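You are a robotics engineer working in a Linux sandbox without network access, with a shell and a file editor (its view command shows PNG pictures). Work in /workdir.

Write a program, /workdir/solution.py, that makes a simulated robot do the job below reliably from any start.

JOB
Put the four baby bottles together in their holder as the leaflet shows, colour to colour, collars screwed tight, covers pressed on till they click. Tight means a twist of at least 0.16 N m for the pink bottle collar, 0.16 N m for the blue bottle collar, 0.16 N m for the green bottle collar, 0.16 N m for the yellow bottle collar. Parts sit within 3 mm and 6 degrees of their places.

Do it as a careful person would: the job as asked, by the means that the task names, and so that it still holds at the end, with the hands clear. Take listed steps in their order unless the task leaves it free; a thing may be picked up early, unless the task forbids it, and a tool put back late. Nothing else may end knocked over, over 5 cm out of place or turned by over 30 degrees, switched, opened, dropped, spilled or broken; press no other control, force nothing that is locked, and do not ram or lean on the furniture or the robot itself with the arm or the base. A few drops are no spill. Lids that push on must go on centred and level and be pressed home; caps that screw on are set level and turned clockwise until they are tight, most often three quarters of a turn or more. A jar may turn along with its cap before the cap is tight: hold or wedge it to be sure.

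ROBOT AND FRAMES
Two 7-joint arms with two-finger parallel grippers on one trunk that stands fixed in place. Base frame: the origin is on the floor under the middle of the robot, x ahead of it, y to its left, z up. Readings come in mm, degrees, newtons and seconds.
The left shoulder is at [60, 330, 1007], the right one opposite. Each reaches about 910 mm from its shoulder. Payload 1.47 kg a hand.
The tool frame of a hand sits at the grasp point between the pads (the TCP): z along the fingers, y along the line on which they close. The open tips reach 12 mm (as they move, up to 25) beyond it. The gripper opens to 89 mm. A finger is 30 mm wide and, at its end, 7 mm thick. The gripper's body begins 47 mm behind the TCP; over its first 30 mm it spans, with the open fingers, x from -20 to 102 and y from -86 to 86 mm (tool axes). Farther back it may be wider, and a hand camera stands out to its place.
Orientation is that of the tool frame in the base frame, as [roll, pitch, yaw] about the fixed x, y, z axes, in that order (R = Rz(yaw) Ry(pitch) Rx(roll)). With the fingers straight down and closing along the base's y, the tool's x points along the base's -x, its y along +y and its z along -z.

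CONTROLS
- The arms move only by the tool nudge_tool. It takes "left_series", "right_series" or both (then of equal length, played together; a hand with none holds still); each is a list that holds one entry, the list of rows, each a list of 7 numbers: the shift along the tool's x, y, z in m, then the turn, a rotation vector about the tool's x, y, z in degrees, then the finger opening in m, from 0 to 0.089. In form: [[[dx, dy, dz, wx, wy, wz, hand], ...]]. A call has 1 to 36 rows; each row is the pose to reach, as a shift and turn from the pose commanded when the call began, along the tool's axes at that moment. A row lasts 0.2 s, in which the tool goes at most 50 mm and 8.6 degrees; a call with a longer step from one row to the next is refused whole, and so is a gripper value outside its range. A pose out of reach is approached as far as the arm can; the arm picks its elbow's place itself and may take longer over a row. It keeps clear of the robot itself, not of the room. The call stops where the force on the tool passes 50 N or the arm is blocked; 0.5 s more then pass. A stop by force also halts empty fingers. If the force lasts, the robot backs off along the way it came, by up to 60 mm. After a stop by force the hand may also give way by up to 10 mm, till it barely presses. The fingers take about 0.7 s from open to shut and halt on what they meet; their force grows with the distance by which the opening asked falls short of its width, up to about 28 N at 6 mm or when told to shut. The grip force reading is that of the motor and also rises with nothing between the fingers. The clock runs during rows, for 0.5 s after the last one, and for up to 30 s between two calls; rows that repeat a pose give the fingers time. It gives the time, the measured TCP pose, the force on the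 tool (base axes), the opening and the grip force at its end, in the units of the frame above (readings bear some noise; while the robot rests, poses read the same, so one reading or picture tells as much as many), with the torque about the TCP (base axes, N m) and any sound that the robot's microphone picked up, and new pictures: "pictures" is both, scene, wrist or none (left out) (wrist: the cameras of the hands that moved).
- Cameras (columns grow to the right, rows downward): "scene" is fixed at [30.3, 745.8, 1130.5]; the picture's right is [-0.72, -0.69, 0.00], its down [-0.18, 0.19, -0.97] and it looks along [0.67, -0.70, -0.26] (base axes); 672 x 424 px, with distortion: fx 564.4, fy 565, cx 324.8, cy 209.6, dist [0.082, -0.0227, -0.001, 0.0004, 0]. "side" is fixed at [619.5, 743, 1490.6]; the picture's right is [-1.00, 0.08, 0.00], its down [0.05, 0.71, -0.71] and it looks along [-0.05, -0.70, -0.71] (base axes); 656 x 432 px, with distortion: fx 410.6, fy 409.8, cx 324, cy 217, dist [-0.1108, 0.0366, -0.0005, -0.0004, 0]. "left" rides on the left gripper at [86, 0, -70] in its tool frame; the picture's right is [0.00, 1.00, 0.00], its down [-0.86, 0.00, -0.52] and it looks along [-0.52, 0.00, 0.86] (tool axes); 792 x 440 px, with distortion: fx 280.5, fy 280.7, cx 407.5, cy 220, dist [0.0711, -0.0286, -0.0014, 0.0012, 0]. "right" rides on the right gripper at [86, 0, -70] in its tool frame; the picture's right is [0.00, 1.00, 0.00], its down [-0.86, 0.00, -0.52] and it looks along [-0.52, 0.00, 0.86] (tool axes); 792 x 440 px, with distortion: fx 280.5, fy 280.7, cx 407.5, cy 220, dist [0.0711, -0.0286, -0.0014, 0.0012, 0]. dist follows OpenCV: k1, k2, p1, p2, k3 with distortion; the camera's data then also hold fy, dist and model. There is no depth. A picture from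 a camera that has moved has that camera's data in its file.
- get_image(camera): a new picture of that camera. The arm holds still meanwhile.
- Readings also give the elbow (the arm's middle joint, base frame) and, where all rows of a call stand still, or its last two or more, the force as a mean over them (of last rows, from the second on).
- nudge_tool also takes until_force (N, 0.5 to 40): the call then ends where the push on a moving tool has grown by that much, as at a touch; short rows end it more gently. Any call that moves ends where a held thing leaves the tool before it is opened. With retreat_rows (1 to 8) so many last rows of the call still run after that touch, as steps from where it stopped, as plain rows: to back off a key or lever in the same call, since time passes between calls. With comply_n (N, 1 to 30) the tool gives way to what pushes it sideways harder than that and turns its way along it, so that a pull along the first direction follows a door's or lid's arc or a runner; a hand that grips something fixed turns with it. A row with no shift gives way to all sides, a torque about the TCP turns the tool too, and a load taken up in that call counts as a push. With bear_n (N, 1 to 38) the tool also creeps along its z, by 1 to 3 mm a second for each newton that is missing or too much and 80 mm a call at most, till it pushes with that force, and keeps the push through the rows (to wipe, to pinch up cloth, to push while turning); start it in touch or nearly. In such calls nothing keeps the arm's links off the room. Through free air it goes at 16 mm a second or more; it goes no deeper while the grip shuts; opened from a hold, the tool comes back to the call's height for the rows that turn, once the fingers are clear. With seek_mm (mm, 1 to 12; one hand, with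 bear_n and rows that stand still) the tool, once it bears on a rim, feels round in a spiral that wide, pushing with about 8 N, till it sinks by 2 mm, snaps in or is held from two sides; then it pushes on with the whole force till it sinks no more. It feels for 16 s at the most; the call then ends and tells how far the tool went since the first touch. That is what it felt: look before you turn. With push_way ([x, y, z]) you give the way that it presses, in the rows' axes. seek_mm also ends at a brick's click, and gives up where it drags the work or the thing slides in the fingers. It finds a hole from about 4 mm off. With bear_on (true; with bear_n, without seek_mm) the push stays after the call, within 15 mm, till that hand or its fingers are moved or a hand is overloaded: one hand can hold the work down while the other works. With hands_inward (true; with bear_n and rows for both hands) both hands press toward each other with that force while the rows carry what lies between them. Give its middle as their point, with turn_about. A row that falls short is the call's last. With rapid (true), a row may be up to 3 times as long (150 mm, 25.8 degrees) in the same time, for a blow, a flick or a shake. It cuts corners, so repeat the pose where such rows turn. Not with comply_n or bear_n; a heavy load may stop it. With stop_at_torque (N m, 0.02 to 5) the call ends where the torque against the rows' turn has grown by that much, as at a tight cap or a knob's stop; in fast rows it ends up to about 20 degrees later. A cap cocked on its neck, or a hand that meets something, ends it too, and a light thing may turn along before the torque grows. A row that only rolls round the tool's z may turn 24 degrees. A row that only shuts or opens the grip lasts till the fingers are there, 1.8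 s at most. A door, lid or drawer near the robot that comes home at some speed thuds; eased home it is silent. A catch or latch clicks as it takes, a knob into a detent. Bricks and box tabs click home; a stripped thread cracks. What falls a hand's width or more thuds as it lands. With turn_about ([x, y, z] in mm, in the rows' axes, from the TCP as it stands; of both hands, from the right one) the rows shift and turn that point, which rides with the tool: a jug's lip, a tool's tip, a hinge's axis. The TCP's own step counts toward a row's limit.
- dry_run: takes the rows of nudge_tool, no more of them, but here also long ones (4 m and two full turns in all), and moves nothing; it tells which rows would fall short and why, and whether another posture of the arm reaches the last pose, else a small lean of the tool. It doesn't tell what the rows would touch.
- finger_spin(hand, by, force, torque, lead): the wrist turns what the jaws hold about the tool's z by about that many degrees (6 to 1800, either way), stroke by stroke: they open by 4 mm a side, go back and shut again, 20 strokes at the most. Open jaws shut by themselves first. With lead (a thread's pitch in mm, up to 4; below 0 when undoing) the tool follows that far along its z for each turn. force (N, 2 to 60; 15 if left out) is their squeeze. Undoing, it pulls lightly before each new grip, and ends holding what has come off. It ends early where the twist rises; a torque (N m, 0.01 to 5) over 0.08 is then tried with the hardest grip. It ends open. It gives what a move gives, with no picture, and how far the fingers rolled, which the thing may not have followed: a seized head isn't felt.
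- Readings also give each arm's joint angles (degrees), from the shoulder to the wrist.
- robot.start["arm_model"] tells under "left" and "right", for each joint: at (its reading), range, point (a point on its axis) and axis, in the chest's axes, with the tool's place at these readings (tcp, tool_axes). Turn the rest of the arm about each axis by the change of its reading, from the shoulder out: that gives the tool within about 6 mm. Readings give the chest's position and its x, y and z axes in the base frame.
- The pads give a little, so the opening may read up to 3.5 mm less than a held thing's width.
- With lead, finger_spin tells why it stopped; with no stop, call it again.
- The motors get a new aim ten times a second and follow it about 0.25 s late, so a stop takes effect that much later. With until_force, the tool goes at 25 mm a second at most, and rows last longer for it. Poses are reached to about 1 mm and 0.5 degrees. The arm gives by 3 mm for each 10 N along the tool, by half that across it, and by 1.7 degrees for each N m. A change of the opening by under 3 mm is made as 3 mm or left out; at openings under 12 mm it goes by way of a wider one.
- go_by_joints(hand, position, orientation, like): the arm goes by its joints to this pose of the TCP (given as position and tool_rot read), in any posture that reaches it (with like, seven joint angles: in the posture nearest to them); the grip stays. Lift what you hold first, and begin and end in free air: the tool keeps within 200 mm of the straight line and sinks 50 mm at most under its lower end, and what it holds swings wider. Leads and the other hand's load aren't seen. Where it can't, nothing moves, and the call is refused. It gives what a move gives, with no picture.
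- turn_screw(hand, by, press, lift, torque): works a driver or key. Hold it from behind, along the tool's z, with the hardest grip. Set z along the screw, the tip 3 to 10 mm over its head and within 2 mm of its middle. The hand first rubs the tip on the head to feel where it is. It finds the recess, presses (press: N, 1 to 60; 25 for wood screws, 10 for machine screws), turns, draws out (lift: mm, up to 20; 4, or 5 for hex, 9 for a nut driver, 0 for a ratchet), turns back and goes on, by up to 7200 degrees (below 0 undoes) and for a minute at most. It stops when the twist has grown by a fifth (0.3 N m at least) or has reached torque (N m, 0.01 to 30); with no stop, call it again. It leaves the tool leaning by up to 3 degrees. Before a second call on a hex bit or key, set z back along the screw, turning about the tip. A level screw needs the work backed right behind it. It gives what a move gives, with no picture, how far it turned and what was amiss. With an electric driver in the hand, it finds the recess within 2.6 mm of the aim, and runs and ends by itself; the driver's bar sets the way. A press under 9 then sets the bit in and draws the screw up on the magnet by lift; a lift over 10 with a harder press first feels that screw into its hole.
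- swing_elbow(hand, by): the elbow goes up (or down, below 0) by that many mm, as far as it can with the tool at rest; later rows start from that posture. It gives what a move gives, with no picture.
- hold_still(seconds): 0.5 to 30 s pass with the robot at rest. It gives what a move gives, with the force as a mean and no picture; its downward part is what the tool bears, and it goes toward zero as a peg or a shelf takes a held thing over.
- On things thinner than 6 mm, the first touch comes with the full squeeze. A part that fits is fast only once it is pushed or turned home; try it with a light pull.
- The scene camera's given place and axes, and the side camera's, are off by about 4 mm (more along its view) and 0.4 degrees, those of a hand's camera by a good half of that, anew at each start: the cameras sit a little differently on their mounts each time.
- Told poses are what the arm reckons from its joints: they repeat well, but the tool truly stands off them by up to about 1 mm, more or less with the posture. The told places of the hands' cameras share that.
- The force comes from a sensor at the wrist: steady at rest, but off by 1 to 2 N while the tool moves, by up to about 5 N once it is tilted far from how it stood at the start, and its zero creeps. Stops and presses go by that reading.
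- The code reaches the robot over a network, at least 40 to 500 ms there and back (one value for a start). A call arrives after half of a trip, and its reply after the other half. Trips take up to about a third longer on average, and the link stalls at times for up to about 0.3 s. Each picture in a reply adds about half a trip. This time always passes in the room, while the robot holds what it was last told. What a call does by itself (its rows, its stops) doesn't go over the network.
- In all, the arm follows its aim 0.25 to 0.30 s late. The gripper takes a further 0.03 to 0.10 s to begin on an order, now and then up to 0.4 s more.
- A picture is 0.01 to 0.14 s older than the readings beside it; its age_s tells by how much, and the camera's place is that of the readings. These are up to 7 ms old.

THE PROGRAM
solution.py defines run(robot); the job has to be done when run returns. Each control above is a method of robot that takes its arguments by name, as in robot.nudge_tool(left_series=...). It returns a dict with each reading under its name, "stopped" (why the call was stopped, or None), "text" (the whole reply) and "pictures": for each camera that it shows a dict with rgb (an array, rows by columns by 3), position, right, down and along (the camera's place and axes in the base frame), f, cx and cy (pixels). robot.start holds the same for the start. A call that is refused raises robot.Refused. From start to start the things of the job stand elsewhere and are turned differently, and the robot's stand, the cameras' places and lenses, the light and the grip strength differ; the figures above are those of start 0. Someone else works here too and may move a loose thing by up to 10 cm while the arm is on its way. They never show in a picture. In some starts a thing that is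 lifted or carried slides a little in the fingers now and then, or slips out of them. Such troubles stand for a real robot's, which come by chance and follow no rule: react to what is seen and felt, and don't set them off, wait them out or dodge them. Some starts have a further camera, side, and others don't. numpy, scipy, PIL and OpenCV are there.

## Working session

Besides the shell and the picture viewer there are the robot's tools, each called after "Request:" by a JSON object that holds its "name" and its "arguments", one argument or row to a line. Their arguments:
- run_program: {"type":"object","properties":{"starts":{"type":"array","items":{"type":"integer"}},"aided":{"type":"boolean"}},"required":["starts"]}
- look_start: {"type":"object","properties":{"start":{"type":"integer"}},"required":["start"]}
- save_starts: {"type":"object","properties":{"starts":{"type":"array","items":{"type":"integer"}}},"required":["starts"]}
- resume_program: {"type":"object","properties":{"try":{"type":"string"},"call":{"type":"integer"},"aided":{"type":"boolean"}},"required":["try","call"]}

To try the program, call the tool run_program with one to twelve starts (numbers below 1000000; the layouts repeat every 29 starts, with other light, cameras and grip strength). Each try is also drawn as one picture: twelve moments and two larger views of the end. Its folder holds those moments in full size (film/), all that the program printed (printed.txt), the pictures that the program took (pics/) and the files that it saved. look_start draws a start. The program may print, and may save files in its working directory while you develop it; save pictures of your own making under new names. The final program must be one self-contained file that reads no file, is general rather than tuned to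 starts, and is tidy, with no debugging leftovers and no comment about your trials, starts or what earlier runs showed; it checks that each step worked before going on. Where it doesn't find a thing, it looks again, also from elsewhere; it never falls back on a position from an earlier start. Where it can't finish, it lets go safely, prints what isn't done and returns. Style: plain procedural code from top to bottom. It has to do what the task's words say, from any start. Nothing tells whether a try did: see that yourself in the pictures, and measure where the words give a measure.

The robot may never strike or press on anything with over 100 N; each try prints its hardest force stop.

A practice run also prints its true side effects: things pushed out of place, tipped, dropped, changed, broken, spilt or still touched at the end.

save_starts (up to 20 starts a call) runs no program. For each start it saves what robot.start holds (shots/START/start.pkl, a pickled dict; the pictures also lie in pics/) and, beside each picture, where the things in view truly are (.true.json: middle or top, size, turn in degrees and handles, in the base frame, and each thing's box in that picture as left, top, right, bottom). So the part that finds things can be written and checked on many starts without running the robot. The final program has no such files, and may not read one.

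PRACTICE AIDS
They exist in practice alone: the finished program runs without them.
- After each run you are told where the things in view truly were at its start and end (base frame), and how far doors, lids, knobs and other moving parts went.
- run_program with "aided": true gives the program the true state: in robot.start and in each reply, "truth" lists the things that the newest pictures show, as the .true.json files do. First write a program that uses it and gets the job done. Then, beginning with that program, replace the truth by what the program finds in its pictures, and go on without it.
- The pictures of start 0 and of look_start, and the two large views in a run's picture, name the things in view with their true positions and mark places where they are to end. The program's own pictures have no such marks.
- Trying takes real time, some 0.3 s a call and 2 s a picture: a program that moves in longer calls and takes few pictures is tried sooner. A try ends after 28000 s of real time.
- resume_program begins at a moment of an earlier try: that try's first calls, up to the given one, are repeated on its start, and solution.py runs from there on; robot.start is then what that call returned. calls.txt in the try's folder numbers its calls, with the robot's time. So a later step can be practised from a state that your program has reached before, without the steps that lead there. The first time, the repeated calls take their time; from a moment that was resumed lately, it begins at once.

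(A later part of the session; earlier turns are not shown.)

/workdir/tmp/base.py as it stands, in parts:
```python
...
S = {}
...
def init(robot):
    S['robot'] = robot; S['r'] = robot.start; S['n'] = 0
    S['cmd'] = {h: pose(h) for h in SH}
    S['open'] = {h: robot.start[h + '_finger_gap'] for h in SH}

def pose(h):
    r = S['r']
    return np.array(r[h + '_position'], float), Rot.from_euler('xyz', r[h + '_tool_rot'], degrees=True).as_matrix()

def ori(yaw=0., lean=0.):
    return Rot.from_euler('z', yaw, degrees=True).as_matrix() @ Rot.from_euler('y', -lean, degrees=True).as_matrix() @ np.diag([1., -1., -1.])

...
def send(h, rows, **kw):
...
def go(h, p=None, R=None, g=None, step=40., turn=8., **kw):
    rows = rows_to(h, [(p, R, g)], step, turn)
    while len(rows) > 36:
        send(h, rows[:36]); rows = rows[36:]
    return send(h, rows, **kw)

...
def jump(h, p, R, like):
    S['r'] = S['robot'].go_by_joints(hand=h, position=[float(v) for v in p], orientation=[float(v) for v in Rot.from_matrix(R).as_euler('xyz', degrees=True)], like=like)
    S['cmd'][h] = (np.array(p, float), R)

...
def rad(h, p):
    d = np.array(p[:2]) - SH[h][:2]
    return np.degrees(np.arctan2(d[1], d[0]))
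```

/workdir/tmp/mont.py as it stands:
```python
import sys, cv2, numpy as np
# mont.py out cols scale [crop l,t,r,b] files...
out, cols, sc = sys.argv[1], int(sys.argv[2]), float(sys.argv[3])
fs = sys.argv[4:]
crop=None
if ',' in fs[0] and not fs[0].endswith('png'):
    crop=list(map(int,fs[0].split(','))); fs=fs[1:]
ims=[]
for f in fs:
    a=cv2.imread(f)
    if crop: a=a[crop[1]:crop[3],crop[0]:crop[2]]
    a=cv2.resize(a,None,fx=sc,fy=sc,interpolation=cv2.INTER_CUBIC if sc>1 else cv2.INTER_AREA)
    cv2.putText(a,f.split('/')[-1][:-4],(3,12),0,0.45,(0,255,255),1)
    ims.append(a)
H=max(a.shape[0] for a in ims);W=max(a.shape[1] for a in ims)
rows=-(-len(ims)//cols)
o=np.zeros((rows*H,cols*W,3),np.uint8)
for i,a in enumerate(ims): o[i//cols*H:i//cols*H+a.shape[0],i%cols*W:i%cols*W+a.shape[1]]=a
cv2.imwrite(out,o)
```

View /workdir/tmp/a.png

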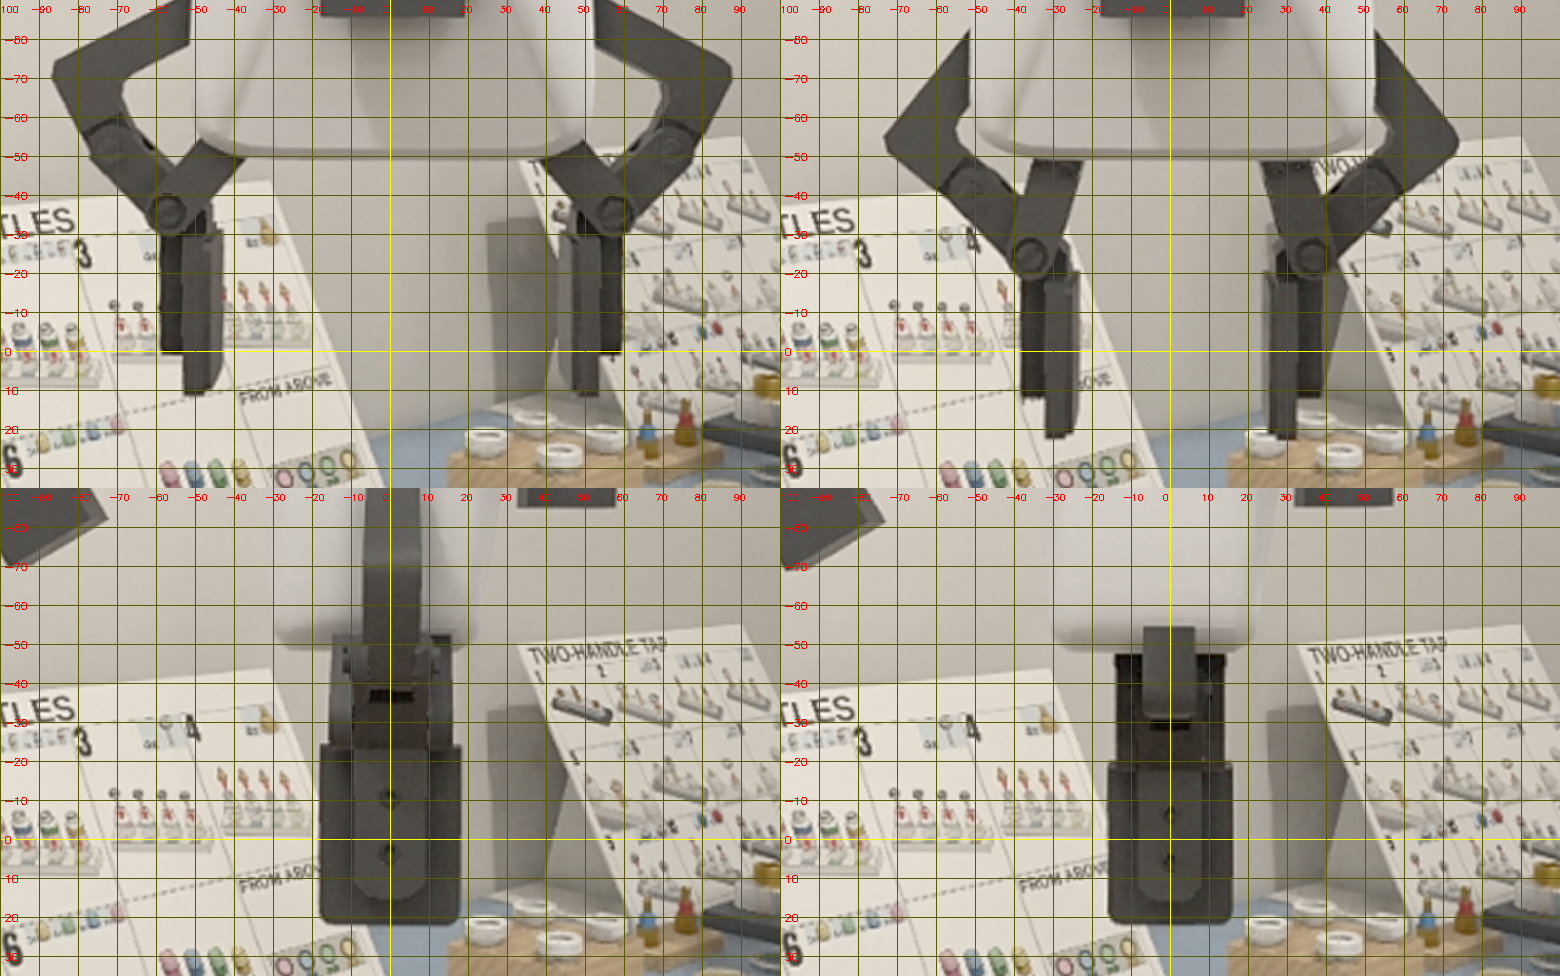

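```bash
cd /workdir
cat >> tmp/base.py <<'E'

def tip(g):
    return 12 + np.sqrt(55 ** 2 - (35.5 - (89 - g) / 2) ** 2) - 42

def hold_pose(xy, zc, yaw, lean, w, d):
    R = ori(yaw, lean)
    return np.array([xy[0], xy[1], zc + d * np.sin(np.radians(lean))]) - R @ [-15 + d, 0, tip(w)], R

UP = np.array([0, 0, 1.])
WELL = {c: np.array([751.1, 105.1 + 78 * (1.5 - i)]) for i, c in enumerate(['pink', 'blue', 'green', 'yellow'])}

def brief(h, tag='', want=None):
    r = S['r']
    e = '' if want is None else 'err %s' % np.round(pose(h)[0] - want, 1)
    extra = [l for l in r['text'].split('\n') if not l.startswith(('time_s', 'left_', 'right_', 'chest')) and 'joints allow' not in l]
    print(tag, r['time_s'], r[h + '_position'], e, 'F', r[h + '_ft_force'], 'T', r[h + '_ft_torque'], 'gap', r[h + '_finger_gap'], r[h + '_grip_force'], r['stopped'] or '', extra or '')

def truth(name, near=None):
    th = [t for t in S['r'].get('truth', []) if name in t['name']]
    if near is not None:
        th.sort(key=lambda t: np.linalg.norm(np.array(t['centre'][:2]) - near[:2]))
        th = th[:1]
    print('   truth', [(t['name'], t['centre'], t['yaw'], t['tilt'], t['foot_top_z']) for t in th])

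def rest(h, n=2, **kw):
    p, R = S['cmd'][h]
    return send(h, [(p, R, S['open'][h])] * n, **kw)

def exact(h, p, R, tag=None):
    go(h, p, R); rest(h, 1)
    if tag: brief(h, tag + ' a', p)
    for k in range(2):
        q, Q = pose(h)
        if np.linalg.norm((q - p)) < .35: break
        c, C = S['cmd'][h]
        send(h, [(c + p - q, R @ Q.T @ C, S['open'][h])] * 2)
        if tag: brief(h, tag + ' b', p)

def shift(h, d, **kw):
    return go(h, S['cmd'][h][0] + np.array(d, float), **kw)
E
cat > tmp/e3.py <<'E'

def run(robot):
    init(robot)
    jump('left', [520, 300, 1020], ori(0, 10), [0, 0, 0, 120, 0, 50, 0])
    jump('right', [520, -300, 1020], ori(0, 10), [0, 0, 0, 120, 0, 50, 0])
    h = 'left'
    for c, xy, lean in (('yellow', (728, 417), 20), ('green', (626, 323), 15), ('blue', (621, 414), 12), ('pink', (748, 324), 12)):
        p, R = hold_pose(xy, 782, rad(h, xy), lean, 52, 10)
        go(h, p + 130 * UP, R, g=70)
        exact(h, p + 10 * UP, R, c)
        shift(h, -10 * UP); brief(h, 'down', p)
        go(h, g=0); brief(h, 'shut', p)
        shift(h, 130 * UP); rest(h, pictures='wrist'); brief(h, 'lift'); truth(c + ' baby')
        p, R = hold_pose(WELL[c], 782, rad(h, WELL[c]), lean, 52, 10)
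        go(h, p + 130 * UP, R)
        exact(h, p + 36 * UP, R, 'over')
        rest(h, pictures='wrist'); truth(c + ' baby')
        shift(h, -38 * UP, until_force=4, step=5); brief(h, 'in', p)
        rest(h, pictures='wrist'); brief(h, 'in', p); truth(c + ' baby')
        go(h, g=64); brief(h, 'open', p)
        shift(h, 130 * UP); rest(h, pictures='wrist'); truth(c + ' baby')
    go(h, [560, 300, 1000], ori(0, 10))
    h = 'right'
    for c, xy, lean in (('yellow', (721, -119), 20), ('green', (728, -185), 26), ('blue', (787, -112), 37)):
        p, R = hold_pose(xy, 808.5, rad(h, xy), lean, 34, 7)
        go(h, p + 80 * UP, R, g=50); rest(h, pictures='wrist')
        exact(h, p + 10 * UP, R, c)
        shift(h, -10 * UP); brief(h, 'down', p)
        go(h, g=0); brief(h, 'shut', p)
        shift(h, 115 * UP); rest(h, pictures='wrist'); brief(h, 'lift'); truth('vent', np.array(xy))
        p, R = hold_pose(WELL[c], 843.5, rad(h, WELL[c]), lean, 34, 7)
        go(h, p + 80 * UP, R); rest(h, pictures='both'); truth('vent', WELL[c])
        exact(h, p + 12 * UP, R, 'over')
        rest(h, pictures='wrist'); truth('vent', WELL[c])
        shift(h, -16 * UP, until_force=3, step=3); brief(h, 'in', p)
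        rest(h, pictures='wrist'); brief(h, 'in', p); truth('vent', WELL[c])
        go(h, g=46); brief(h, 'open', p)
        shift(h, 60 * UP); rest(h, pictures='wrist'); truth('vent', WELL[c])
E
cat tmp/base.py tmp/e3.py > solution.py
```

```text
(no output)
```

Request:
{"name": "run_program", "arguments": {
  "starts": [0],
  "aided": true
}}

```text
start 0: the program ran to its end; ended at 208 s after 145 calls; force stops 0; side effects: none; picture: runs/006_start0/film.png
truly, at the start (base frame, mm): pink baby bottle middle [748.0, 324.0, 789.0], turned -68.0 degrees; vent tube middle [721.0, -119.0, 784.0], turned -84.0 degrees; bottle teat middle [646.0, 198.0, 760.0], turned -98.0 degrees; blue baby bottle middle [621.0, 414.0, 789.0], turned -89.0 degrees; vent tube middle [728.0, -185.0, 784.0], turned -84.0 degrees; bottle teat middle [666.0, 138.0, 760.0], turned -83.0 degrees; green baby bottle middle [626.0, 323.0, 789.0], turned -74.0 degrees; vent tube middle [787.0, -112.0, 784.0], turned -84.0 degrees; bottle teat middle [630.0, 80.0, 760.0], turned -104.0 degrees; yellow baby bottle middle [728.0, 417.0, 789.0], turned -89.0 degrees; vent tube middle [794.0, -178.0, 784.0], turned -84.0 degrees; bottle teat middle [650.0, 15.0, 760.0], turned -108.0 degrees; pink bottle collar middle [548.0, 73.0, 752.0], turned -96.0 degrees; pink teat cover middle [647.0, -97.0, 762.0], turned -97.0 degrees; blue bottle collar middle [568.0, 218.0, 752.0], turned -117.0 degrees; blue teat cover middle [558.0, -98.0, 762.0], turned -83.0 degrees
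truly, at the end (base frame, mm): pink baby bottle middle [751.0, 222.0, 794.0], turned -77.0 degrees; vent tube middle [752.0, -12.0, 819.0], turned -78.0 degrees; bottle teat middle [646.0, 198.0, 760.0], turned -98.0 degrees; blue baby bottle middle [751.0, 144.0, 794.0], turned -112.0 degrees; vent tube middle [751.0, 65.0, 819.0], turned -66.0 degrees; bottle teat middle [666.0, 138.0, 760.0], turned -83.0 degrees; green baby bottle middle [751.0, 65.0, 794.0], turned -94.0 degrees; vent tube middle [751.0, 143.0, 819.0], turned -66.0 degrees; bottle teat middle [630.0, 80.0, 760.0], turned -104.0 degrees; yellow baby bottle middle [751.0, -12.0, 794.0], turned -123.0 degrees; vent tube middle [794.0, -178.0, 784.0], turned -84.0 degrees; bottle teat middle [650.0, 15.0, 760.0], turned -108.0 degrees; pink bottle collar middle [548.0, 73.0, 752.0], turned -96.0 degrees; pink teat cover middle [647.0, -97.0, 762.0], turned -97.0 degrees; blue bottle collar middle [568.0, 218.0, 752.0], turned -117.0 degrees; blue teat cover middle [558.0, -98.0, 762.0], turned -83.0 degrees
ce on the tool changed by as much as was asked; the commanded pose now lies on the row's line, as far along as the tool got"]
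in 175.2 [747.9, 64.2, 871.5] err [-0.2 -0.2 -0.5] F [-0.1, 0.1, 0.5] T [-0.02, -0.02, 0.01] gap 34.0 27.9  
   truth [('vent tube', [751.0, 65.0, 819.0], -66.0, 0, [785.0, 852.0])]
open 176.3 [747.9, 64.2, 871.4] err [-0.2 -0.2 -0.6] F [0.0, -0.1, 0.2] T [0.0, 0.01, 0.02] gap 46.0 0.1  
   truth [('vent tube', [751.0, 65.0, 819.0], -66.0, 0, [785.0, 852.0])]
blue a 185.0 [778.6, -114.4, 847.0] err [-0.4 -0.  -0. ] F [-0.2, 0.5, -0.2] T [-0.04, -0.06, -0.03] gap 49.9 0.0  
blue b 186.0 [780.1, -114.6, 847.0] err [ 1.1 -0.2 -0. ] F [0.1, 0.0, -0.1] T [0.01, 0.0, 0.01] gap 49.9 0.0  
blue b 187.1 [778.0, -114.2, 847.6] err [-1.   0.2  0.6] F [0.0, 0.0, 0.2] T [0.0, 0.0, 0.02] gap 49.9 0.0  
down 187.9 [778.4, -114.3, 837.5] err [-0.6  0.1  0.5] F [-0.2, 0.3, 0.1] T [-0.02, -0.03, -0.01] gap 49.9 0.1  
shut 189.1 [778.3, -114.4, 837.4] err [-0.7 -0.   0.4] F [-0.3, 0.3, 0.0] T [-0.03, -0.05, -0.01] gap 33.6 27.8  
lift 191.5 [778.2, -114.6, 952.2]  F [-0.2, 0.1, -0.3] T [0.0, -0.06, 0.0] gap 33.6 27.9  
   truth [('vent tube', [786.0, -113.0, 899.0], -84.0, 1, [866.0, 933.0])]
   truth [('vent tube', [751.0, 143.0, 899.0], -66.0, 1, [865.0, 932.0])]
over a 196.6 [744.8, 139.6, 884.2] err [0.5 0.2 0.2] F [-0.1, -0.2, 0.1] T [0.01, -0.02, 0.03] gap 33.6 27.6  
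over b 198.4 [743.9, 138.8, 883.2] err [-0.4 -0.6 -0.8] F [-0.3, -0.2, 0.4] T [0.0, -0.01, 0.02] gap 33.6 28.2  
over b 200.3 [744.7, 139.3, 884.6] err [ 0.4 -0.1  0.6] F [0.1, -0.1, -0.2] T [0.02, -0.01, 0.03] gap 33.6 28.1  
   truth [('vent tube', [752.0, 144.0, 832.0], -66.0, 1, [798.0, 866.0])]
in 203.7 [745.0, 139.6, 871.5] err [ 0.7  0.2 -0.5] F [-0.2, 0.2, 0.5] T [0.0, -0.04, 0.0] gap 33.6 28.0 stopped in row 6 (right hand): the force on the tool changed by as much as was asked; the commanded pose now lies on the row's line, as far along as the tool got ["stopped in row 6 (right hand): the force on the tool changed by as much as was asked; the commanded pose now lies on the row's line, as far along as the tool got"]
in 204.8 [744.3, 139.1, 871.5] err [ 0.  -0.3 -0.5] F [0.0, 0.0, 0.2] T [0.0, -0.02, 0.02] gap 33.6 27.3  
   truth [('vent tube', [751.0, 143.0, 819.0], -66.0, 0, [785.0, 852.0])]
open 205.8 [744.3, 139.1, 871.4] err [ 0.  -0.3 -0.6] F [0.2, 0.1, -0.1] T [-0.01, 0.0, 0.02] gap 45.6 0.1  
   truth [('vent tube', [751.0, 143.0, 819.0], -66.0, 0, [785.0, 852.0])]
```

```bash
cd /workdir; sed -e 's/stopped in row \([0-9]*\).*/STOP \1/' -e 's/ T \[[^]]*\]//' runs/006_start0/printed.txt | head -64 | cut -c1-150; ls runs/006_start0/pics/*.png | xargs -n1 basename | tr '\n' ' '
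```

```text
yellow a 13.2 [725.0, 416.4, 818.2] err [-0.1 -0.2  0.1] F [0.3, -0.2, -0.7] gap 70.0 0.0  
down 14.1 [725.0, 416.7, 807.7] err [-0.1  0.1 -0.4] F [0.1, -0.3, -0.4] gap 70.0 0.3  
shut 15.7 [725.0, 416.7, 808.0] err [-0.1  0.1 -0.1] F [0.1, -0.2, -0.3] gap 51.6 28.1  
lift 18.3 [725.2, 416.1, 937.6]  F [0.5, -0.2, -1.0] gap 51.6 28.2  
   truth [('yellow baby bottle', [728.0, 416.0, 918.0], -89.0, 0, [869.0, 967.0])]
over a 24.9 [748.7, -10.8, 844.2] err [ 0.2 -0.2  0.1] F [0.0, -0.1, -0.7] gap 51.6 28.0  
   truth [('yellow baby bottle', [751.0, -12.0, 825.0], -123.0, 0, [776.0, 874.0])]
in 28.5 [748.4, -10.4, 813.0] err [-0.1  0.2  4.9] F [0.3, -0.4, 0.0] gap 51.6 27.5 STOP 8
in 29.6 [748.5, -10.4, 813.0] err [0.  0.2 4.9] F [0.2, -0.2, -0.2] gap 51.6 28.1  
   truth [('yellow baby bottle', [751.0, -12.0, 794.0], -123.0, 0, [745.0, 843.0])]
open 30.6 [748.5, -10.4, 812.9] err [0.  0.2 4.8] F [0.4, -0.1, -0.3] gap 63.6 0.1  
   truth [('yellow baby bottle', [751.0, -12.0, 794.0], -123.0, 0, [745.0, 843.0])]
green a 38.1 [625.9, 323.0, 818.0] err [ 0.8 -0.   0.6] F [0.0, -0.4, -0.6] gap 69.6 0.0  
green b 39.1 [625.9, 323.1, 818.0] err [0.8 0.1 0.6] F [0.1, -0.3, -0.7] gap 69.6 0.0  
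green b 40.1 [624.5, 323.2, 817.0] err [-0.6  0.2 -0.4] F [0.3, -0.2, -0.4] gap 69.6 0.0  
down 41.0 [624.6, 323.1, 807.1] err [-0.5  0.1 -0.3] F [-0.1, -0.1, -0.6] gap 69.6 0.0  
shut 42.8 [624.3, 322.9, 807.0] err [-0.8 -0.1 -0.4] F [-0.1, -0.1, -0.5] gap 50.4 27.4  
lift 45.2 [624.6, 323.2, 936.6]  F [0.0, -0.2, -0.8] gap 50.4 27.9  
   truth [('green baby bottle', [626.0, 323.0, 919.0], -74.0, 0, [870.0, 968.0])]
over a 51.2 [751.0, 65.9, 843.6] err [ 0.8 -0.5  0.2] F [0.1, -0.2, -0.7] gap 50.4 27.1  
over b 52.2 [750.6, 66.6, 843.7] err [0.4 0.2 0.3] F [0.4, -0.2, -0.7] gap 50.4 27.5  
over b 53.3 [749.4, 66.1, 843.4] err [-0.8 -0.3 -0. ] F [0.2, -0.6, -0.7] gap 50.4 27.9  
   truth [('green baby bottle', [751.0, 65.0, 825.0], -94.0, 0, [776.0, 874.0])]
in 56.8 [750.1, 66.7, 812.2] err [-0.1  0.3  4.8] F [0.0, 0.0, 0.1] gap 50.4 27.2 STOP 8
in 57.8 [750.1, 66.4, 812.2] err [-0.1 -0.   4.8] F [0.2, 0.1, -0.2] gap 50.4 27.8  
   truth [('green baby bottle', [752.0, 65.0, 794.0], -94.0, 0, [745.0, 843.0])]
open 58.9 [749.7, 66.5, 812.0] err [-0.5  0.1  4.6] F [0.2, -0.2, -0.6] gap 63.6 0.1  
   truth [('green baby bottle', [751.0, 65.0, 794.0], -94.0, 0, [745.0, 843.0])]
blue a 66.5 [621.4, 414.0, 817.3] err [ 0.1 -0.   0.4] F [0.1, 0.0, -0.5] gap 69.6 0.1  
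blue b 67.5 [621.4, 414.0, 817.3] err [ 0.1 -0.   0.4] F [0.3, -0.2, -0.4] gap 69.6 0.1  
blue b 68.6 [620.9, 414.0, 816.3] err [-0.4 -0.  -0.6] F [0.1, -0.1, -0.4] gap 69.6 0.1  
down 69.4 [621.4, 414.6, 806.8] err [ 0.1  0.6 -0.1] F [0.3, -0.3, -0.5] gap 69.6 0.1  
shut 71.2 [621.3, 414.3, 806.6] err [ 0.   0.3 -0.3] F [-0.1, 0.0, -0.4] gap 51.6 27.7  
lift 73.7 [621.0, 414.2, 936.4]  F [0.1, -0.2, -0.9] gap 51.6 27.5  
   truth [('blue baby bottle', [621.0, 414.0, 919.0], -89.0, 0, [870.0, 968.0])]
over a 79.8 [750.7, 143.4, 842.9] err [-0.6 -0.6 -0. ] F [0.0, -0.4, -0.6] gap 51.6 27.9  
over b 80.8 [751.7, 144.1, 842.7] err [ 0.4  0.1 -0.2] F [0.3, -0.2, -0.8] gap 51.6 27.9  
over b 81.8 [751.7, 144.3, 843.6] err [0.4 0.3 0.7] F [0.2, 0.0, -0.7] gap 51.6 27.4  
   truth [('blue baby bottle', [752.0, 144.0, 826.0], -112.0, 0, [777.0, 875.0])]
in 85.3 [751.9, 144.5, 811.7] err [0.6 0.5 4.8] F [0.2, -0.2, 0.3] gap 51.6 28.2 STOP 8
in 86.4 [751.9, 144.5, 811.8] err [0.6 0.5 4.9] F [0.2, 0.0, 0.1] gap 51.6 27.6  
   truth [('blue baby bottle', [752.0, 144.0, 794.0], -112.0, 0, [745.0, 843.0])]
open 87.5 [751.2, 144.7, 811.7] err [-0.1  0.7  4.8] F [0.0, -0.3, -0.4] gap 63.6 0.1  
   truth [('blue baby bottle', [752.0, 144.0, 794.0], -112.0, 0, [745.0, 843.0])]
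pink a 96.1 [748.5, 324.6, 817.6] err [0.2 0.6 0.7] F [0.1, -0.2, -0.5] gap 69.6 0.0  
pink b 97.1 [748.0, 322.9, 817.4] err [-0.3 -1.1  0.5] F [-0.1, -0.2, -0.4] gap 69.6 0.2  
pink b 98.2 [748.3, 324.5, 816.4] err [ 0.   0.5 -0.5] F [-0.1, -0.2, -0.4] gap 69.6 0.0  
down 99.0 [748.6, 324.3, 806.8] err [ 0.3  0.3 -0.1] F [0.1, -0.2, -0.3] gap 69.6 0.0  
shut 100.8 [748.2, 324.2, 806.2] err [-0.1  0.2 -0.7] F [0.3, 0.0, -0.4] gap 51.6 28.0  
lift 103.4 [748.9, 324.3, 936.4]  F [-0.1, -0.3, -0.9] gap 51.6 27.6  
   truth [('pink baby bottle', [749.0, 324.0, 919.0], -68.0, 0, [870.0, 968.0])]
over a 109.2 [750.9, 222.1, 843.1] err [-0.4  0.   0.2] F [-0.1, 0.0, -0.5] gap 51.6 27.7  
over b 110.2 [751.7, 221.7, 843.5] err [ 0.4 -0.4  0.6] F [-0.1, 0.0, -1.1] gap 51.6 27.9  
over b 111.3 [751.1, 222.6, 842.4] err [-0.2  0.5 -0.5] F [-0.2, -0.1, -0.8] gap 51.6 28.4  
   truth [('pink baby bottle', [751.0, 222.0, 825.0], -77.0, 0, [776.0, 874.0])]
in 114.8 [752.3, 222.0, 811.3] err [ 1.  -0.1  4.4] F [0.0, -0.1, -0.1] gap 51.6 27.8 STOP 8
in 115.8 [751.8, 222.6, 811.3] err [0.5 0.5 4.4] F [-0.3, -0.3, -0.3] gap 51.6 27.6  
   truth [('pink baby bottle', [751.0, 222.0, 794.0], -77.0, 0, [745.0, 843.0])]
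open 116.9 [750.8, 222.1, 811.4] err [-0.5  0.   4.5] F [-0.1, -0.1, -0.6] gap 63.6 0.1  
   truth [('pink baby bottle', [751.0, 222.0, 794.0], -77.0, 0, [745.0, 843.0])]
yellow a 128.4 [720.3, -119.0, 847.3] err [0.1 0.3 0.7] F [0.1, -0.1, 0.0] gap 49.9 0.1  
yellow b 129.4 [720.3, -118.9, 846.0] err [ 0.1  0.4 -0.6] F [-0.3, 0.1, 0.2] gap 49.9 0.1  
yellow b 130.4 [720.3, -118.9, 847.7] err [0.1 0.4 1.1] F [-0.4, 0.1, 0.1] gap 49.9 0.0  
down 131.3 [719.9, -119.8, 837.6] err [-0.3 -0.5  1. ] F [-0.3, 0.2, 0.1] gap 49.9 0.1  
000_left.png 000_right.png 000_scene.png 000_side.png 011_left.png 017_left.png 019_left.png 023_left.png 034_left.png 042_left.png 044_left.png 048_left.png 059_left.png 067_left.png 069_left.png 073_left.png 084_left.png 091_left.png 094_left.png 097_left.png 101_right.png 110_right.png 113_right.png 113_scene.png 118_right.png 120_right.png 124_right.png 126_right.png 135_right.png 138_right.png 138_scene.png 143_right.png 145_right.png 149_right.png 151_right.png 160_right.png 162_right.png 162_scene.png 167_right.png 169_right.png 173_right.png 
```

```bash
cd /workdir; P=runs/006_start0/pics; python3 tmp/mont.py tmp/a.png 3 1.15 180,60,630,440 $P/{011,042,069,097}_left.png $P/{101,110,138,143,149}_right.png; python3 tmp/mont.py tmp/b.png 1 2 150,40,550,300 $P/162_scene.png; tail -3 runs/006_start0/calls.txt
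```

```text
143 205.8 s nudge_tool
144 206.9 s nudge_tool
145 207.9 s nudge_tool
```

View /workdir/tmp/a.png

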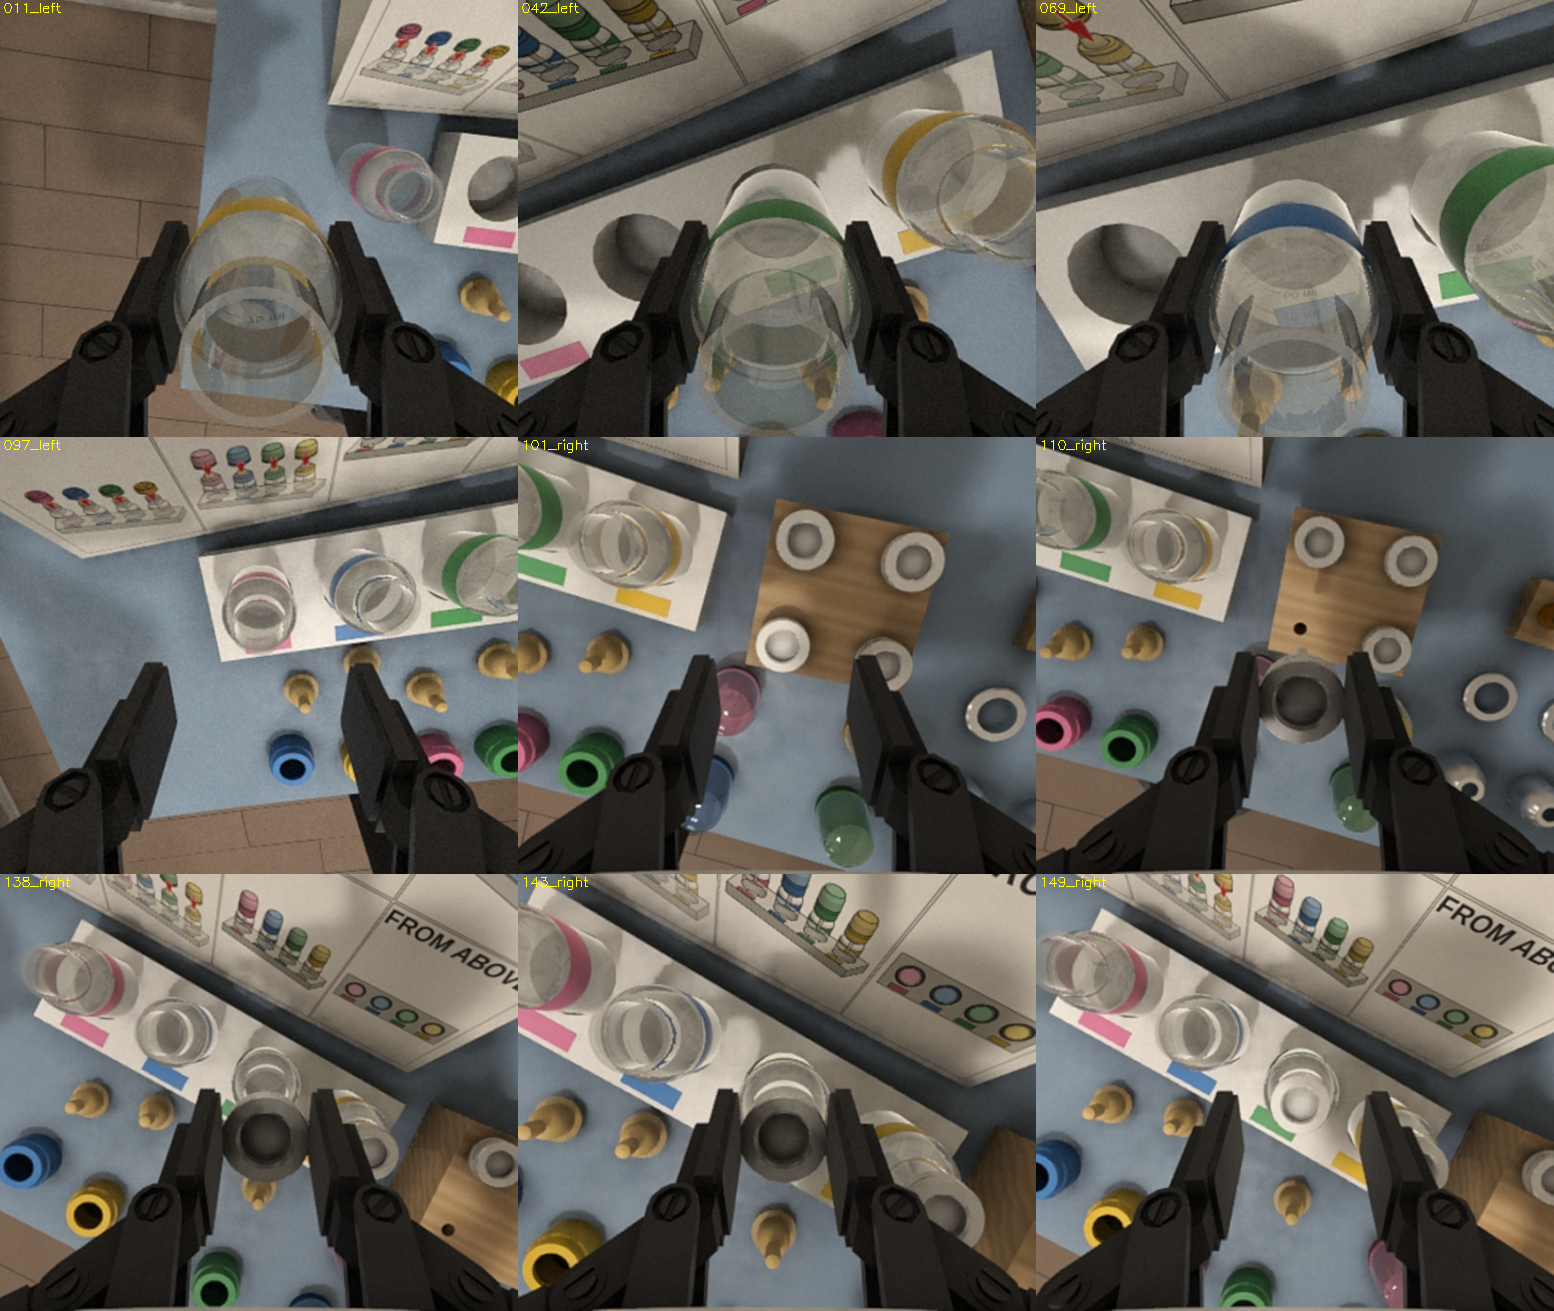

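```bash
cd /workdir; sed -i "s/r\['stopped'\] or '', extra or ''/[e[:150] for e in extra] or ''/" tmp/base.py; cat >> tmp/base.py <<'E'

def carry(h, name, a, za, b, zb, w, d, lean, up, g0, force=3, let=True, pics=False):
    p, R = hold_pose(a, za, rad(h, a), lean, w, d)
    q = pose(h)[0]
    if q[2] < up: shift(h, (up - q[2]) * UP)
    go(h, [p[0], p[1], up], R, g=g0)
    go(h, p + 10 * UP); shift(h, -10 * UP)
    go(h, g=0); brief(h, 'shut', p)
    go(h, [p[0], p[1], up]); rest(h, pictures='wrist'); brief(h, 'lift'); truth(name, np.array(a))
    p, R = hold_pose(b, zb, rad(h, b), lean, w, d)
    go(h, [p[0], p[1], up], R); rest(h)
    go(h, p + 15 * UP, step=15); rest(h, pictures='wrist'); brief(h, 'over', p); truth(name, b)
    shift(h, -20 * UP, until_force=force, step=3); brief(h, 'in', p)
    rest(h, pictures='wrist'); brief(h, 'in', p); truth(name, b)
    if let:
        go(h, g=w + 12); shift(h, 50 * UP); rest(h, pictures='wrist'); truth(name, b)
E
cat > tmp/e4.py <<'E'

def run(robot):
    init(robot)
    go('right', [600, -200, 980], ori(10, 20))
    carry('left', 'vent', WELL['green'], 844, WELL['pink'], 844, 34, 7, 16, 960, 50)
    go('left', [560, 300, 1000], ori(0, 10))
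    carry('right', 'vent', (794, -178), 810, WELL['green'], 844, 34, 7, 26, 960, 50)
    go('right', [600, -200, 980], ori(10, 20))
    for c, xy, lean in (('yellow', (650, 15), 20), ('green', (630, 80), 16), ('blue', (666, 138), 12), ('pink', (646, 198), 12)):
        carry('left', 'teat', xy, 766, WELL[c], 875.5, 11, 10, lean, 960, 30)
    carry('left', 'pink bottle collar', (548, 73), 742.5, WELL['pink'], 836, 48, 10, 15, 960, 66, let=False)
E
cat tmp/base.py tmp/e4.py > solution.py
```

```text
(no output)
```

Request:
{"name": "resume_program", "arguments": {
  "try": "006_start0",
  "call": 145,
  "aided": true
}}

```text
start 0: the program ran to its end; ended at 364 s after 109 calls; force stops 0; side effects: bb collar pink is still touched; picture: runs/007_start0/film.png
truly, at the start (base frame, mm): pink baby bottle middle [748.0, 324.0, 789.0], turned -68.0 degrees; vent tube middle [721.0, -119.0, 784.0], turned -84.0 degrees; bottle teat middle [646.0, 198.0, 760.0], turned -98.0 degrees; blue baby bottle middle [621.0, 414.0, 789.0], turned -89.0 degrees; vent tube middle [728.0, -185.0, 784.0], turned -84.0 degrees; bottle teat middle [666.0, 138.0, 760.0], turned -83.0 degrees; green baby bottle middle [626.0, 323.0, 789.0], turned -74.0 degrees; vent tube middle [787.0, -112.0, 784.0], turned -84.0 degrees; bottle teat middle [630.0, 80.0, 760.0], turned -104.0 degrees; yellow baby bottle middle [728.0, 417.0, 789.0], turned -89.0 degrees; vent tube middle [794.0, -178.0, 784.0], turned -84.0 degrees; bottle teat middle [650.0, 15.0, 760.0], turned -108.0 degrees; pink bottle collar middle [548.0, 73.0, 752.0], turned -96.0 degrees; pink teat cover middle [647.0, -97.0, 762.0], turned -97.0 degrees; blue bottle collar middle [568.0, 218.0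, 752.0], turned -117.0 degrees; blue teat cover middle [558.0, -98.0, 762.0], turned -83.0 degrees
truly, at the end (base frame, mm): pink baby bottle middle [751.0, 221.0, 794.0], turned -77.0 degrees; vent tube middle [752.0, -12.0, 819.0], turned -78.0 degrees; bottle teat middle [751.0, 222.0, 868.0], turned -92.0 degrees; blue baby bottle middle [751.0, 144.0, 794.0], turned -112.0 degrees; vent tube middle [751.0, 222.0, 819.0], turned -53.0 degrees; bottle teat middle [752.0, 144.0, 868.0], turned -81.0 degrees; green baby bottle middle [752.0, 66.0, 794.0], turned -94.0 degrees; vent tube middle [752.0, 143.0, 819.0], turned -66.0 degrees; bottle teat middle [752.0, 66.0, 868.0], turned -103.0 degrees; yellow baby bottle middle [751.0, -12.0, 794.0], turned -123.0 degrees; vent tube middle [751.0, 67.0, 819.0], turned -66.0 degrees; bottle teat middle [751.0, -13.0, 868.0], turned -106.0 degrees; pink bottle collar middle [751.0, 221.0, 850.0], turned -77.0 degrees; pink teat cover middle [647.0, -97.0, 762.0], turned -97.0 degrees; blue bottle collar middle [568.0, 218.0, 752.0], turned -117.0 degrees; blue teat cover middle [558.0, -98.0, 762.0], turned -83.0 degrees
ruth [('bottle teat', [752.0, 144.0, 884.0], -81.0, 1, [864.0, 904.0])]
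in 319.0 [750.7, 144.2, 901.2] err [-0.1  0.  -1.8] F [-0.3, -0.3, 0.6] T [0.03, 0.0, 0.0] gap 7.9 27.4 ["stopped in row 7 (left hand): the force on the tool changed by as much as was asked; the commanded pose now lies on the row's line, as far along as th"]
in 320.1 [750.6, 144.3, 901.2] err [-0.2  0.1 -1.8] F [0.0, -0.4, -0.2] T [0.04, -0.02, 0.0] gap 7.9 27.7 
   truth [('bottle teat', [752.0, 143.0, 868.0], -81.0, 1, [848.0, 888.0])]
   truth [('bottle teat', [752.0, 144.0, 868.0], -81.0, 0, [848.0, 888.0])]
shut 328.9 [645.1, 198.1, 792.8] err [-0.6  0.  -0.7] F [0.1, -0.5, -0.5] T [0.07, 0.01, 0.01] gap 7.9 28.2 
lift 332.3 [645.4, 198.1, 959.0]  F [0.0, -0.4, -0.5] T [0.07, -0.01, 0.0] gap 7.9 27.5 
   truth [('bottle teat', [646.0, 198.0, 926.0], -98.0, 2, [906.0, 947.0])]
over 338.5 [750.1, 222.2, 917.5] err [-0.7  0.1 14.5] F [0.2, -0.4, -0.5] T [0.06, 0.04, 0.0] gap 7.9 27.7 
   truth [('bottle teat', [751.0, 222.0, 885.0], -94.0, 1, [864.0, 905.0])]
in 340.8 [750.6, 222.0, 900.9] err [-0.2 -0.1 -2.1] F [-0.1, -0.3, 0.1] T [0.06, -0.01, 0.0] gap 7.9 27.8 ["stopped in row 7 (left hand): the force on the tool changed by as much as was asked; the commanded pose now lies on the row's line, as far along as th"]
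in 341.9 [750.5, 222.1, 900.9] err [-0.3 -0.  -2.1] F [0.0, -0.5, -0.3] T [0.07, -0.02, 0.0] gap 7.9 27.6 
   truth [('bottle teat', [751.0, 222.0, 868.0], -94.0, 1, [848.0, 889.0])]
   truth [('bottle teat', [751.0, 222.0, 868.0], -94.0, 0, [848.0, 888.0])]
shut 352.4 [546.0, 74.1, 768.5] err [-1.   0.6 -0. ] F [0.1, -0.3, -0.6] T [0.04, 0.0, 0.01] gap 47.5 28.1 
lift 355.3 [546.0, 74.2, 960.0]  F [-0.1, -0.3, -0.4] T [0.04, -0.01, 0.01] gap 47.5 27.4 
   truth [('pink bottle collar', [547.0, 73.0, 944.0], -96.0, 0, [931.0, 956.0])]
over 361.4 [749.2, 222.5, 876.8] err [-0.8  0.2 14.8] F [0.2, -0.2, -0.4] T [0.02, 0.01, -0.01] gap 47.5 28.1 
   truth [('pink bottle collar', [751.0, 222.0, 861.0], -77.0, 0, [848.0, 873.0])]
in 363.3 [749.9, 222.4, 866.0] err [-0.1  0.1  4. ] F [0.4, -0.2, -0.2] T [0.02, -0.04, -0.01] gap 47.5 27.9 ["stopped in row 7 (left hand): the force on the tool changed by as much as was asked; the commanded pose now lies on the row's line, as far along as th"]
in 364.4 [749.9, 222.4, 866.0] err [-0.1  0.1  4. ] F [0.2, -0.2, -0.3] T [0.03, -0.04, -0.01] gap 47.5 27.8 
   truth [('pink bottle collar', [751.0, 221.0, 850.0], -77.0, 0, [837.0, 862.0])]
```

```bash
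cd /workdir; tail -1 runs/007_start0/calls.txt; grep -A1 -E "^(shut|lift)" runs/007_start0/printed.txt | head -12 | cut -c1-150; cat >> tmp/base.py <<'E'

def arc(h, ctr, deg, per=8., dz=0., g=None, **kw):
    p, R = S['cmd'][h]
    c = np.array([ctr[0], ctr[1], 0.])
    n = int(np.ceil(abs(deg) / per))
    rows = []
    for i in range(1, n + 1):
        Q = Rot.from_euler('z', deg * i / n, degrees=True).as_matrix()
        rows.append((c + Q @ (p - c) + dz * i / n * UP, Q @ R, S['open'][h] if g is None else g))
    if 'bear_n' in kw: kw['push_way'] = [float(v) for v in R.T @ -UP]
    return send(h, rows, **kw)
E
cat > tmp/e5.py <<'E'

def run(robot):
    init(robot)
    h = 'left'; S['open'][h] = 0
    w = WELL['pink']
    def tell(tag):
        brief(h, tag); print('   yaw', S['r'][h + '_tool_rot']); truth('pink b')
    arc(h, w, -45, bear_n=4, stop_at_torque=.25); tell('turn')
    for k in range(7):
        go(h, g=58); 
        p, R = S['cmd'][h]
        back = rad(h, w) + 45 - np.degrees(np.arctan2(R[1, 0], R[0, 0]))
        arc(h, w, back); go(h, g=0); tell('regrip')
        arc(h, w, -90, bear_n=4, stop_at_torque=.25, pictures='wrist'); tell('turn')
E
cat tmp/base.py tmp/e5.py > solution.py
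```

```text
254 364.4 s nudge_tool
shut 217.1 [751.7, 65.9, 872.3] err [-0.3  0.1  0.7] F [0.5, -0.2, 1.7] T [-0.04, 0.03, -0.01] gap 33.1 27.7 
lift 220.9 [752.3, 66.0, 960.1]  F [0.2, -0.2, -0.5] T [0.03, 0.02, -0.01] gap 33.1 27.4 
   truth [('vent tube', [752.0, 66.0, 907.0], -66.0, 0, [873.0, 940.0])]
--
shut 240.4 [788.5, -178.2, 838.5] err [-2.1  0.5 -0. ] F [-0.7, -0.2, -0.2] T [0.02, -0.12, 0.01] gap 34.0 28.1 
lift 243.0 [788.8, -178.2, 959.7]  F [0.0, 0.1, -0.7] T [0.0, -0.05, 0.01] gap 34.0 28.2 
   truth [('vent tube', [794.0, -178.0, 906.0], -84.0, 0, [872.0, 939.0])]
--
shut 264.5 [646.5, 17.6, 793.9] err [-0.1  0.8 -0.6] F [0.3, -0.4, -0.3] T [0.03, 0.03, -0.01] gap 7.9 28.2 
lift 267.1 [646.4, 17.1, 959.1]  F [-0.1, -0.4, -0.6] T [0.04, -0.03, 0.01] gap 7.9 28.1 
   truth [('bottle teat', [650.0, 14.0, 925.0], -108.0, 0, [905.0, 945.0])]
--
```

Request:
{"name": "resume_program", "arguments": {
  "try": "007_start0",
  "call": 254,
  "aided": true
}}

```text
start 0: the program ran to its end; ended at 431 s after 29 calls; force stops 0; side effects: bb bottle pink is still touched; bb collar pink is still touched; picture: runs/008_start0/film.png
truly, at the start (base frame, mm): pink baby bottle middle [748.0, 324.0, 789.0], turned -68.0 degrees; vent tube middle [721.0, -119.0, 784.0], turned -84.0 degrees; bottle teat middle [646.0, 198.0, 760.0], turned -98.0 degrees; blue baby bottle middle [621.0, 414.0, 789.0], turned -89.0 degrees; vent tube middle [728.0, -185.0, 784.0], turned -84.0 degrees; bottle teat middle [666.0, 138.0, 760.0], turned -83.0 degrees; green baby bottle middle [626.0, 323.0, 789.0], turned -74.0 degrees; vent tube middle [787.0, -112.0, 784.0], turned -84.0 degrees; bottle teat middle [630.0, 80.0, 760.0], turned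 -104.0 degrees; yellow baby bottle middle [728.0, 417.0, 789.0], turned -89.0 degrees; vent tube middle [794.0, -178.0, 784.0], turned -84.0 degrees; bottle teat middle [650.0, 15.0, 760.0], turned -108.0 degrees; pink bottle collar middle [548.0, 73.0, 752.0], turned -96.0 degrees; pink teat cover middle [647.0, -97.0, 762.0], turned -97.0 degrees; blue bottle collar middle [568.0, 218.0, 752.0], turned -117.0 degrees; blue teat cover middle [558.0, -98.0, 762.0], turned -83.0 degrees
truly, at the end (base frame, mm): pink baby bottle middle [752.0, 220.0, 794.0], turned 24.0 degrees; vent tube middle [752.0, -12.0, 819.0], turned -78.0 degrees; bottle teat middle [752.0, 219.0, 868.0], turned 23.0 degrees; blue baby bottle middle [750.0, 144.0, 794.0], turned -108.0 degrees; vent tube middle [752.0, 220.0, 819.0], turned 62.0 degrees; bottle teat middle [750.0, 142.0, 868.0], turned -77.0 degrees; green baby bottle middle [752.0, 66.0, 794.0], turned -94.0 degrees; vent tube middle [750.0, 143.0, 819.0], turned -62.0 degrees; bottle teat middle [752.0, 66.0, 868.0], turned -103.0 degrees; yellow baby bottle middle [751.0, -12.0, 794.0], turned -123.0 degrees; vent tube middle [751.0, 67.0, 819.0], turned -66.0 degrees; bottle teat middle [751.0, -13.0, 868.0], turned -106.0 degrees; pink bottle collar middle [752.0, 219.0, 847.0], turned -34.0 degrees; pink teat cover middle [647.0, -97.0, 762.0], turned -97.0 degrees; blue bottle collar middle [568.0, 218.0, 752.0], turned -117.0 degrees; blue teat cover middle [558.0, -98.0, 762.0], turned -83.0 degrees
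 222.0, 848.0], 57.0, 0, [836.0, 861.0])]
turn 394.1 [750.1, 224.2, 853.5]  F [-1.8, 1.2, 3.1] T [0.08, 0.16, 0.0] gap 47.2 28.2 
   yaw [-180.0, -14.9, -53.9]
   truth [('pink baby bottle', [752.0, 220.0, 794.0], -138.0, 1, [745.0, 844.0]), ('pink bottle collar', [752.0, 220.0, 848.0], -33.0, 0, [835.0, 860.0])]
regrip 400.2 [749.1, 219.8, 850.6]  F [0.3, -0.3, -0.3] T [0.06, 0.04, 0.0] gap 47.2 27.6 
   yaw [179.7, -14.6, 35.9]
   truth [('pink baby bottle', [752.0, 221.0, 794.0], -138.0, 0, [745.0, 843.0]), ('pink bottle collar', [752.0, 221.0, 848.0], -34.0, 0, [835.0, 860.0])]
turn 403.2 [750.4, 224.3, 849.7]  F [-1.2, 1.4, 3.2] T [0.02, 0.14, 0.01] gap 47.2 27.8 
   yaw [179.7, -14.9, -53.8]
   truth [('pink baby bottle', [752.0, 221.0, 794.0], -145.0, 0, [745.0, 843.0]), ('pink bottle collar', [752.0, 221.0, 847.0], -123.0, 0, [835.0, 859.0])]
regrip 409.4 [748.6, 219.7, 846.8]  F [0.2, -0.2, -0.5] T [0.03, 0.06, 0.0] gap 47.2 27.5 
   yaw [179.7, -15.0, 35.8]
   truth [('pink baby bottle', [752.0, 222.0, 794.0], -145.0, 0, [745.0, 843.0]), ('pink bottle collar', [752.0, 222.0, 847.0], -124.0, 0, [835.0, 859.0])]
turn 412.4 [750.2, 224.6, 846.0]  F [-0.7, 1.5, 3.7] T [0.06, 0.11, 0.0] gap 47.2 27.4 
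   yaw [180.0, -15.1, -53.9]
   truth [('pink baby bottle', [752.0, 221.0, 794.0], -156.0, 0, [745.0, 843.0]), ('pink bottle collar', [752.0, 221.0, 846.0], 147.0, 0, [834.0, 859.0])]
regrip 418.7 [748.2, 219.2, 843.0]  F [0.3, -0.3, -0.4] T [0.05, 0.03, -0.01] gap 46.8 28.4 
   yaw [179.9, -15.1, 36.2]
   truth [('pink baby bottle', [752.0, 221.0, 794.0], -156.0, 0, [745.0, 843.0]), ('pink bottle collar', [752.0, 221.0, 846.0], 146.0, 0, [834.0, 859.0])]
turn 421.8 [750.2, 225.0, 842.9]  F [-1.0, 1.2, 3.4] T [0.12, 0.06, 0.0] gap 46.8 27.8 
   yaw [179.9, -15.0, -53.8]
   truth [('pink baby bottle', [752.0, 221.0, 794.0], 114.0, 0, [745.0, 843.0]), ('pink bottle collar', [753.0, 221.0, 846.0], 56.0, 0, [834.0, 859.0])]
regrip 428.1 [748.3, 218.8, 840.8]  F [-0.1, -0.3, 1.9] T [0.03, 0.05, 0.01] gap 48.8 26.2 
   yaw [179.5, -14.8, 35.9]
   truth [('pink baby bottle', [752.0, 221.0, 794.0], 114.0, 1, [745.0, 844.0]), ('pink bottle collar', [752.0, 221.0, 846.0], 57.0, 1, [834.0, 859.0])]
turn 431.1 [750.0, 224.7, 840.8]  F [-2.4, 1.9, 5.4] T [0.05, 0.26, 0.04] gap 48.8 25.9 
   yaw [179.8, -14.7, -53.9]
   truth [('pink baby bottle', [752.0, 220.0, 794.0], 24.0, 1, [745.0, 844.0]), ('pink bottle collar', [752.0, 219.0, 847.0], -34.0, 1, [834.0, 860.0])]
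```

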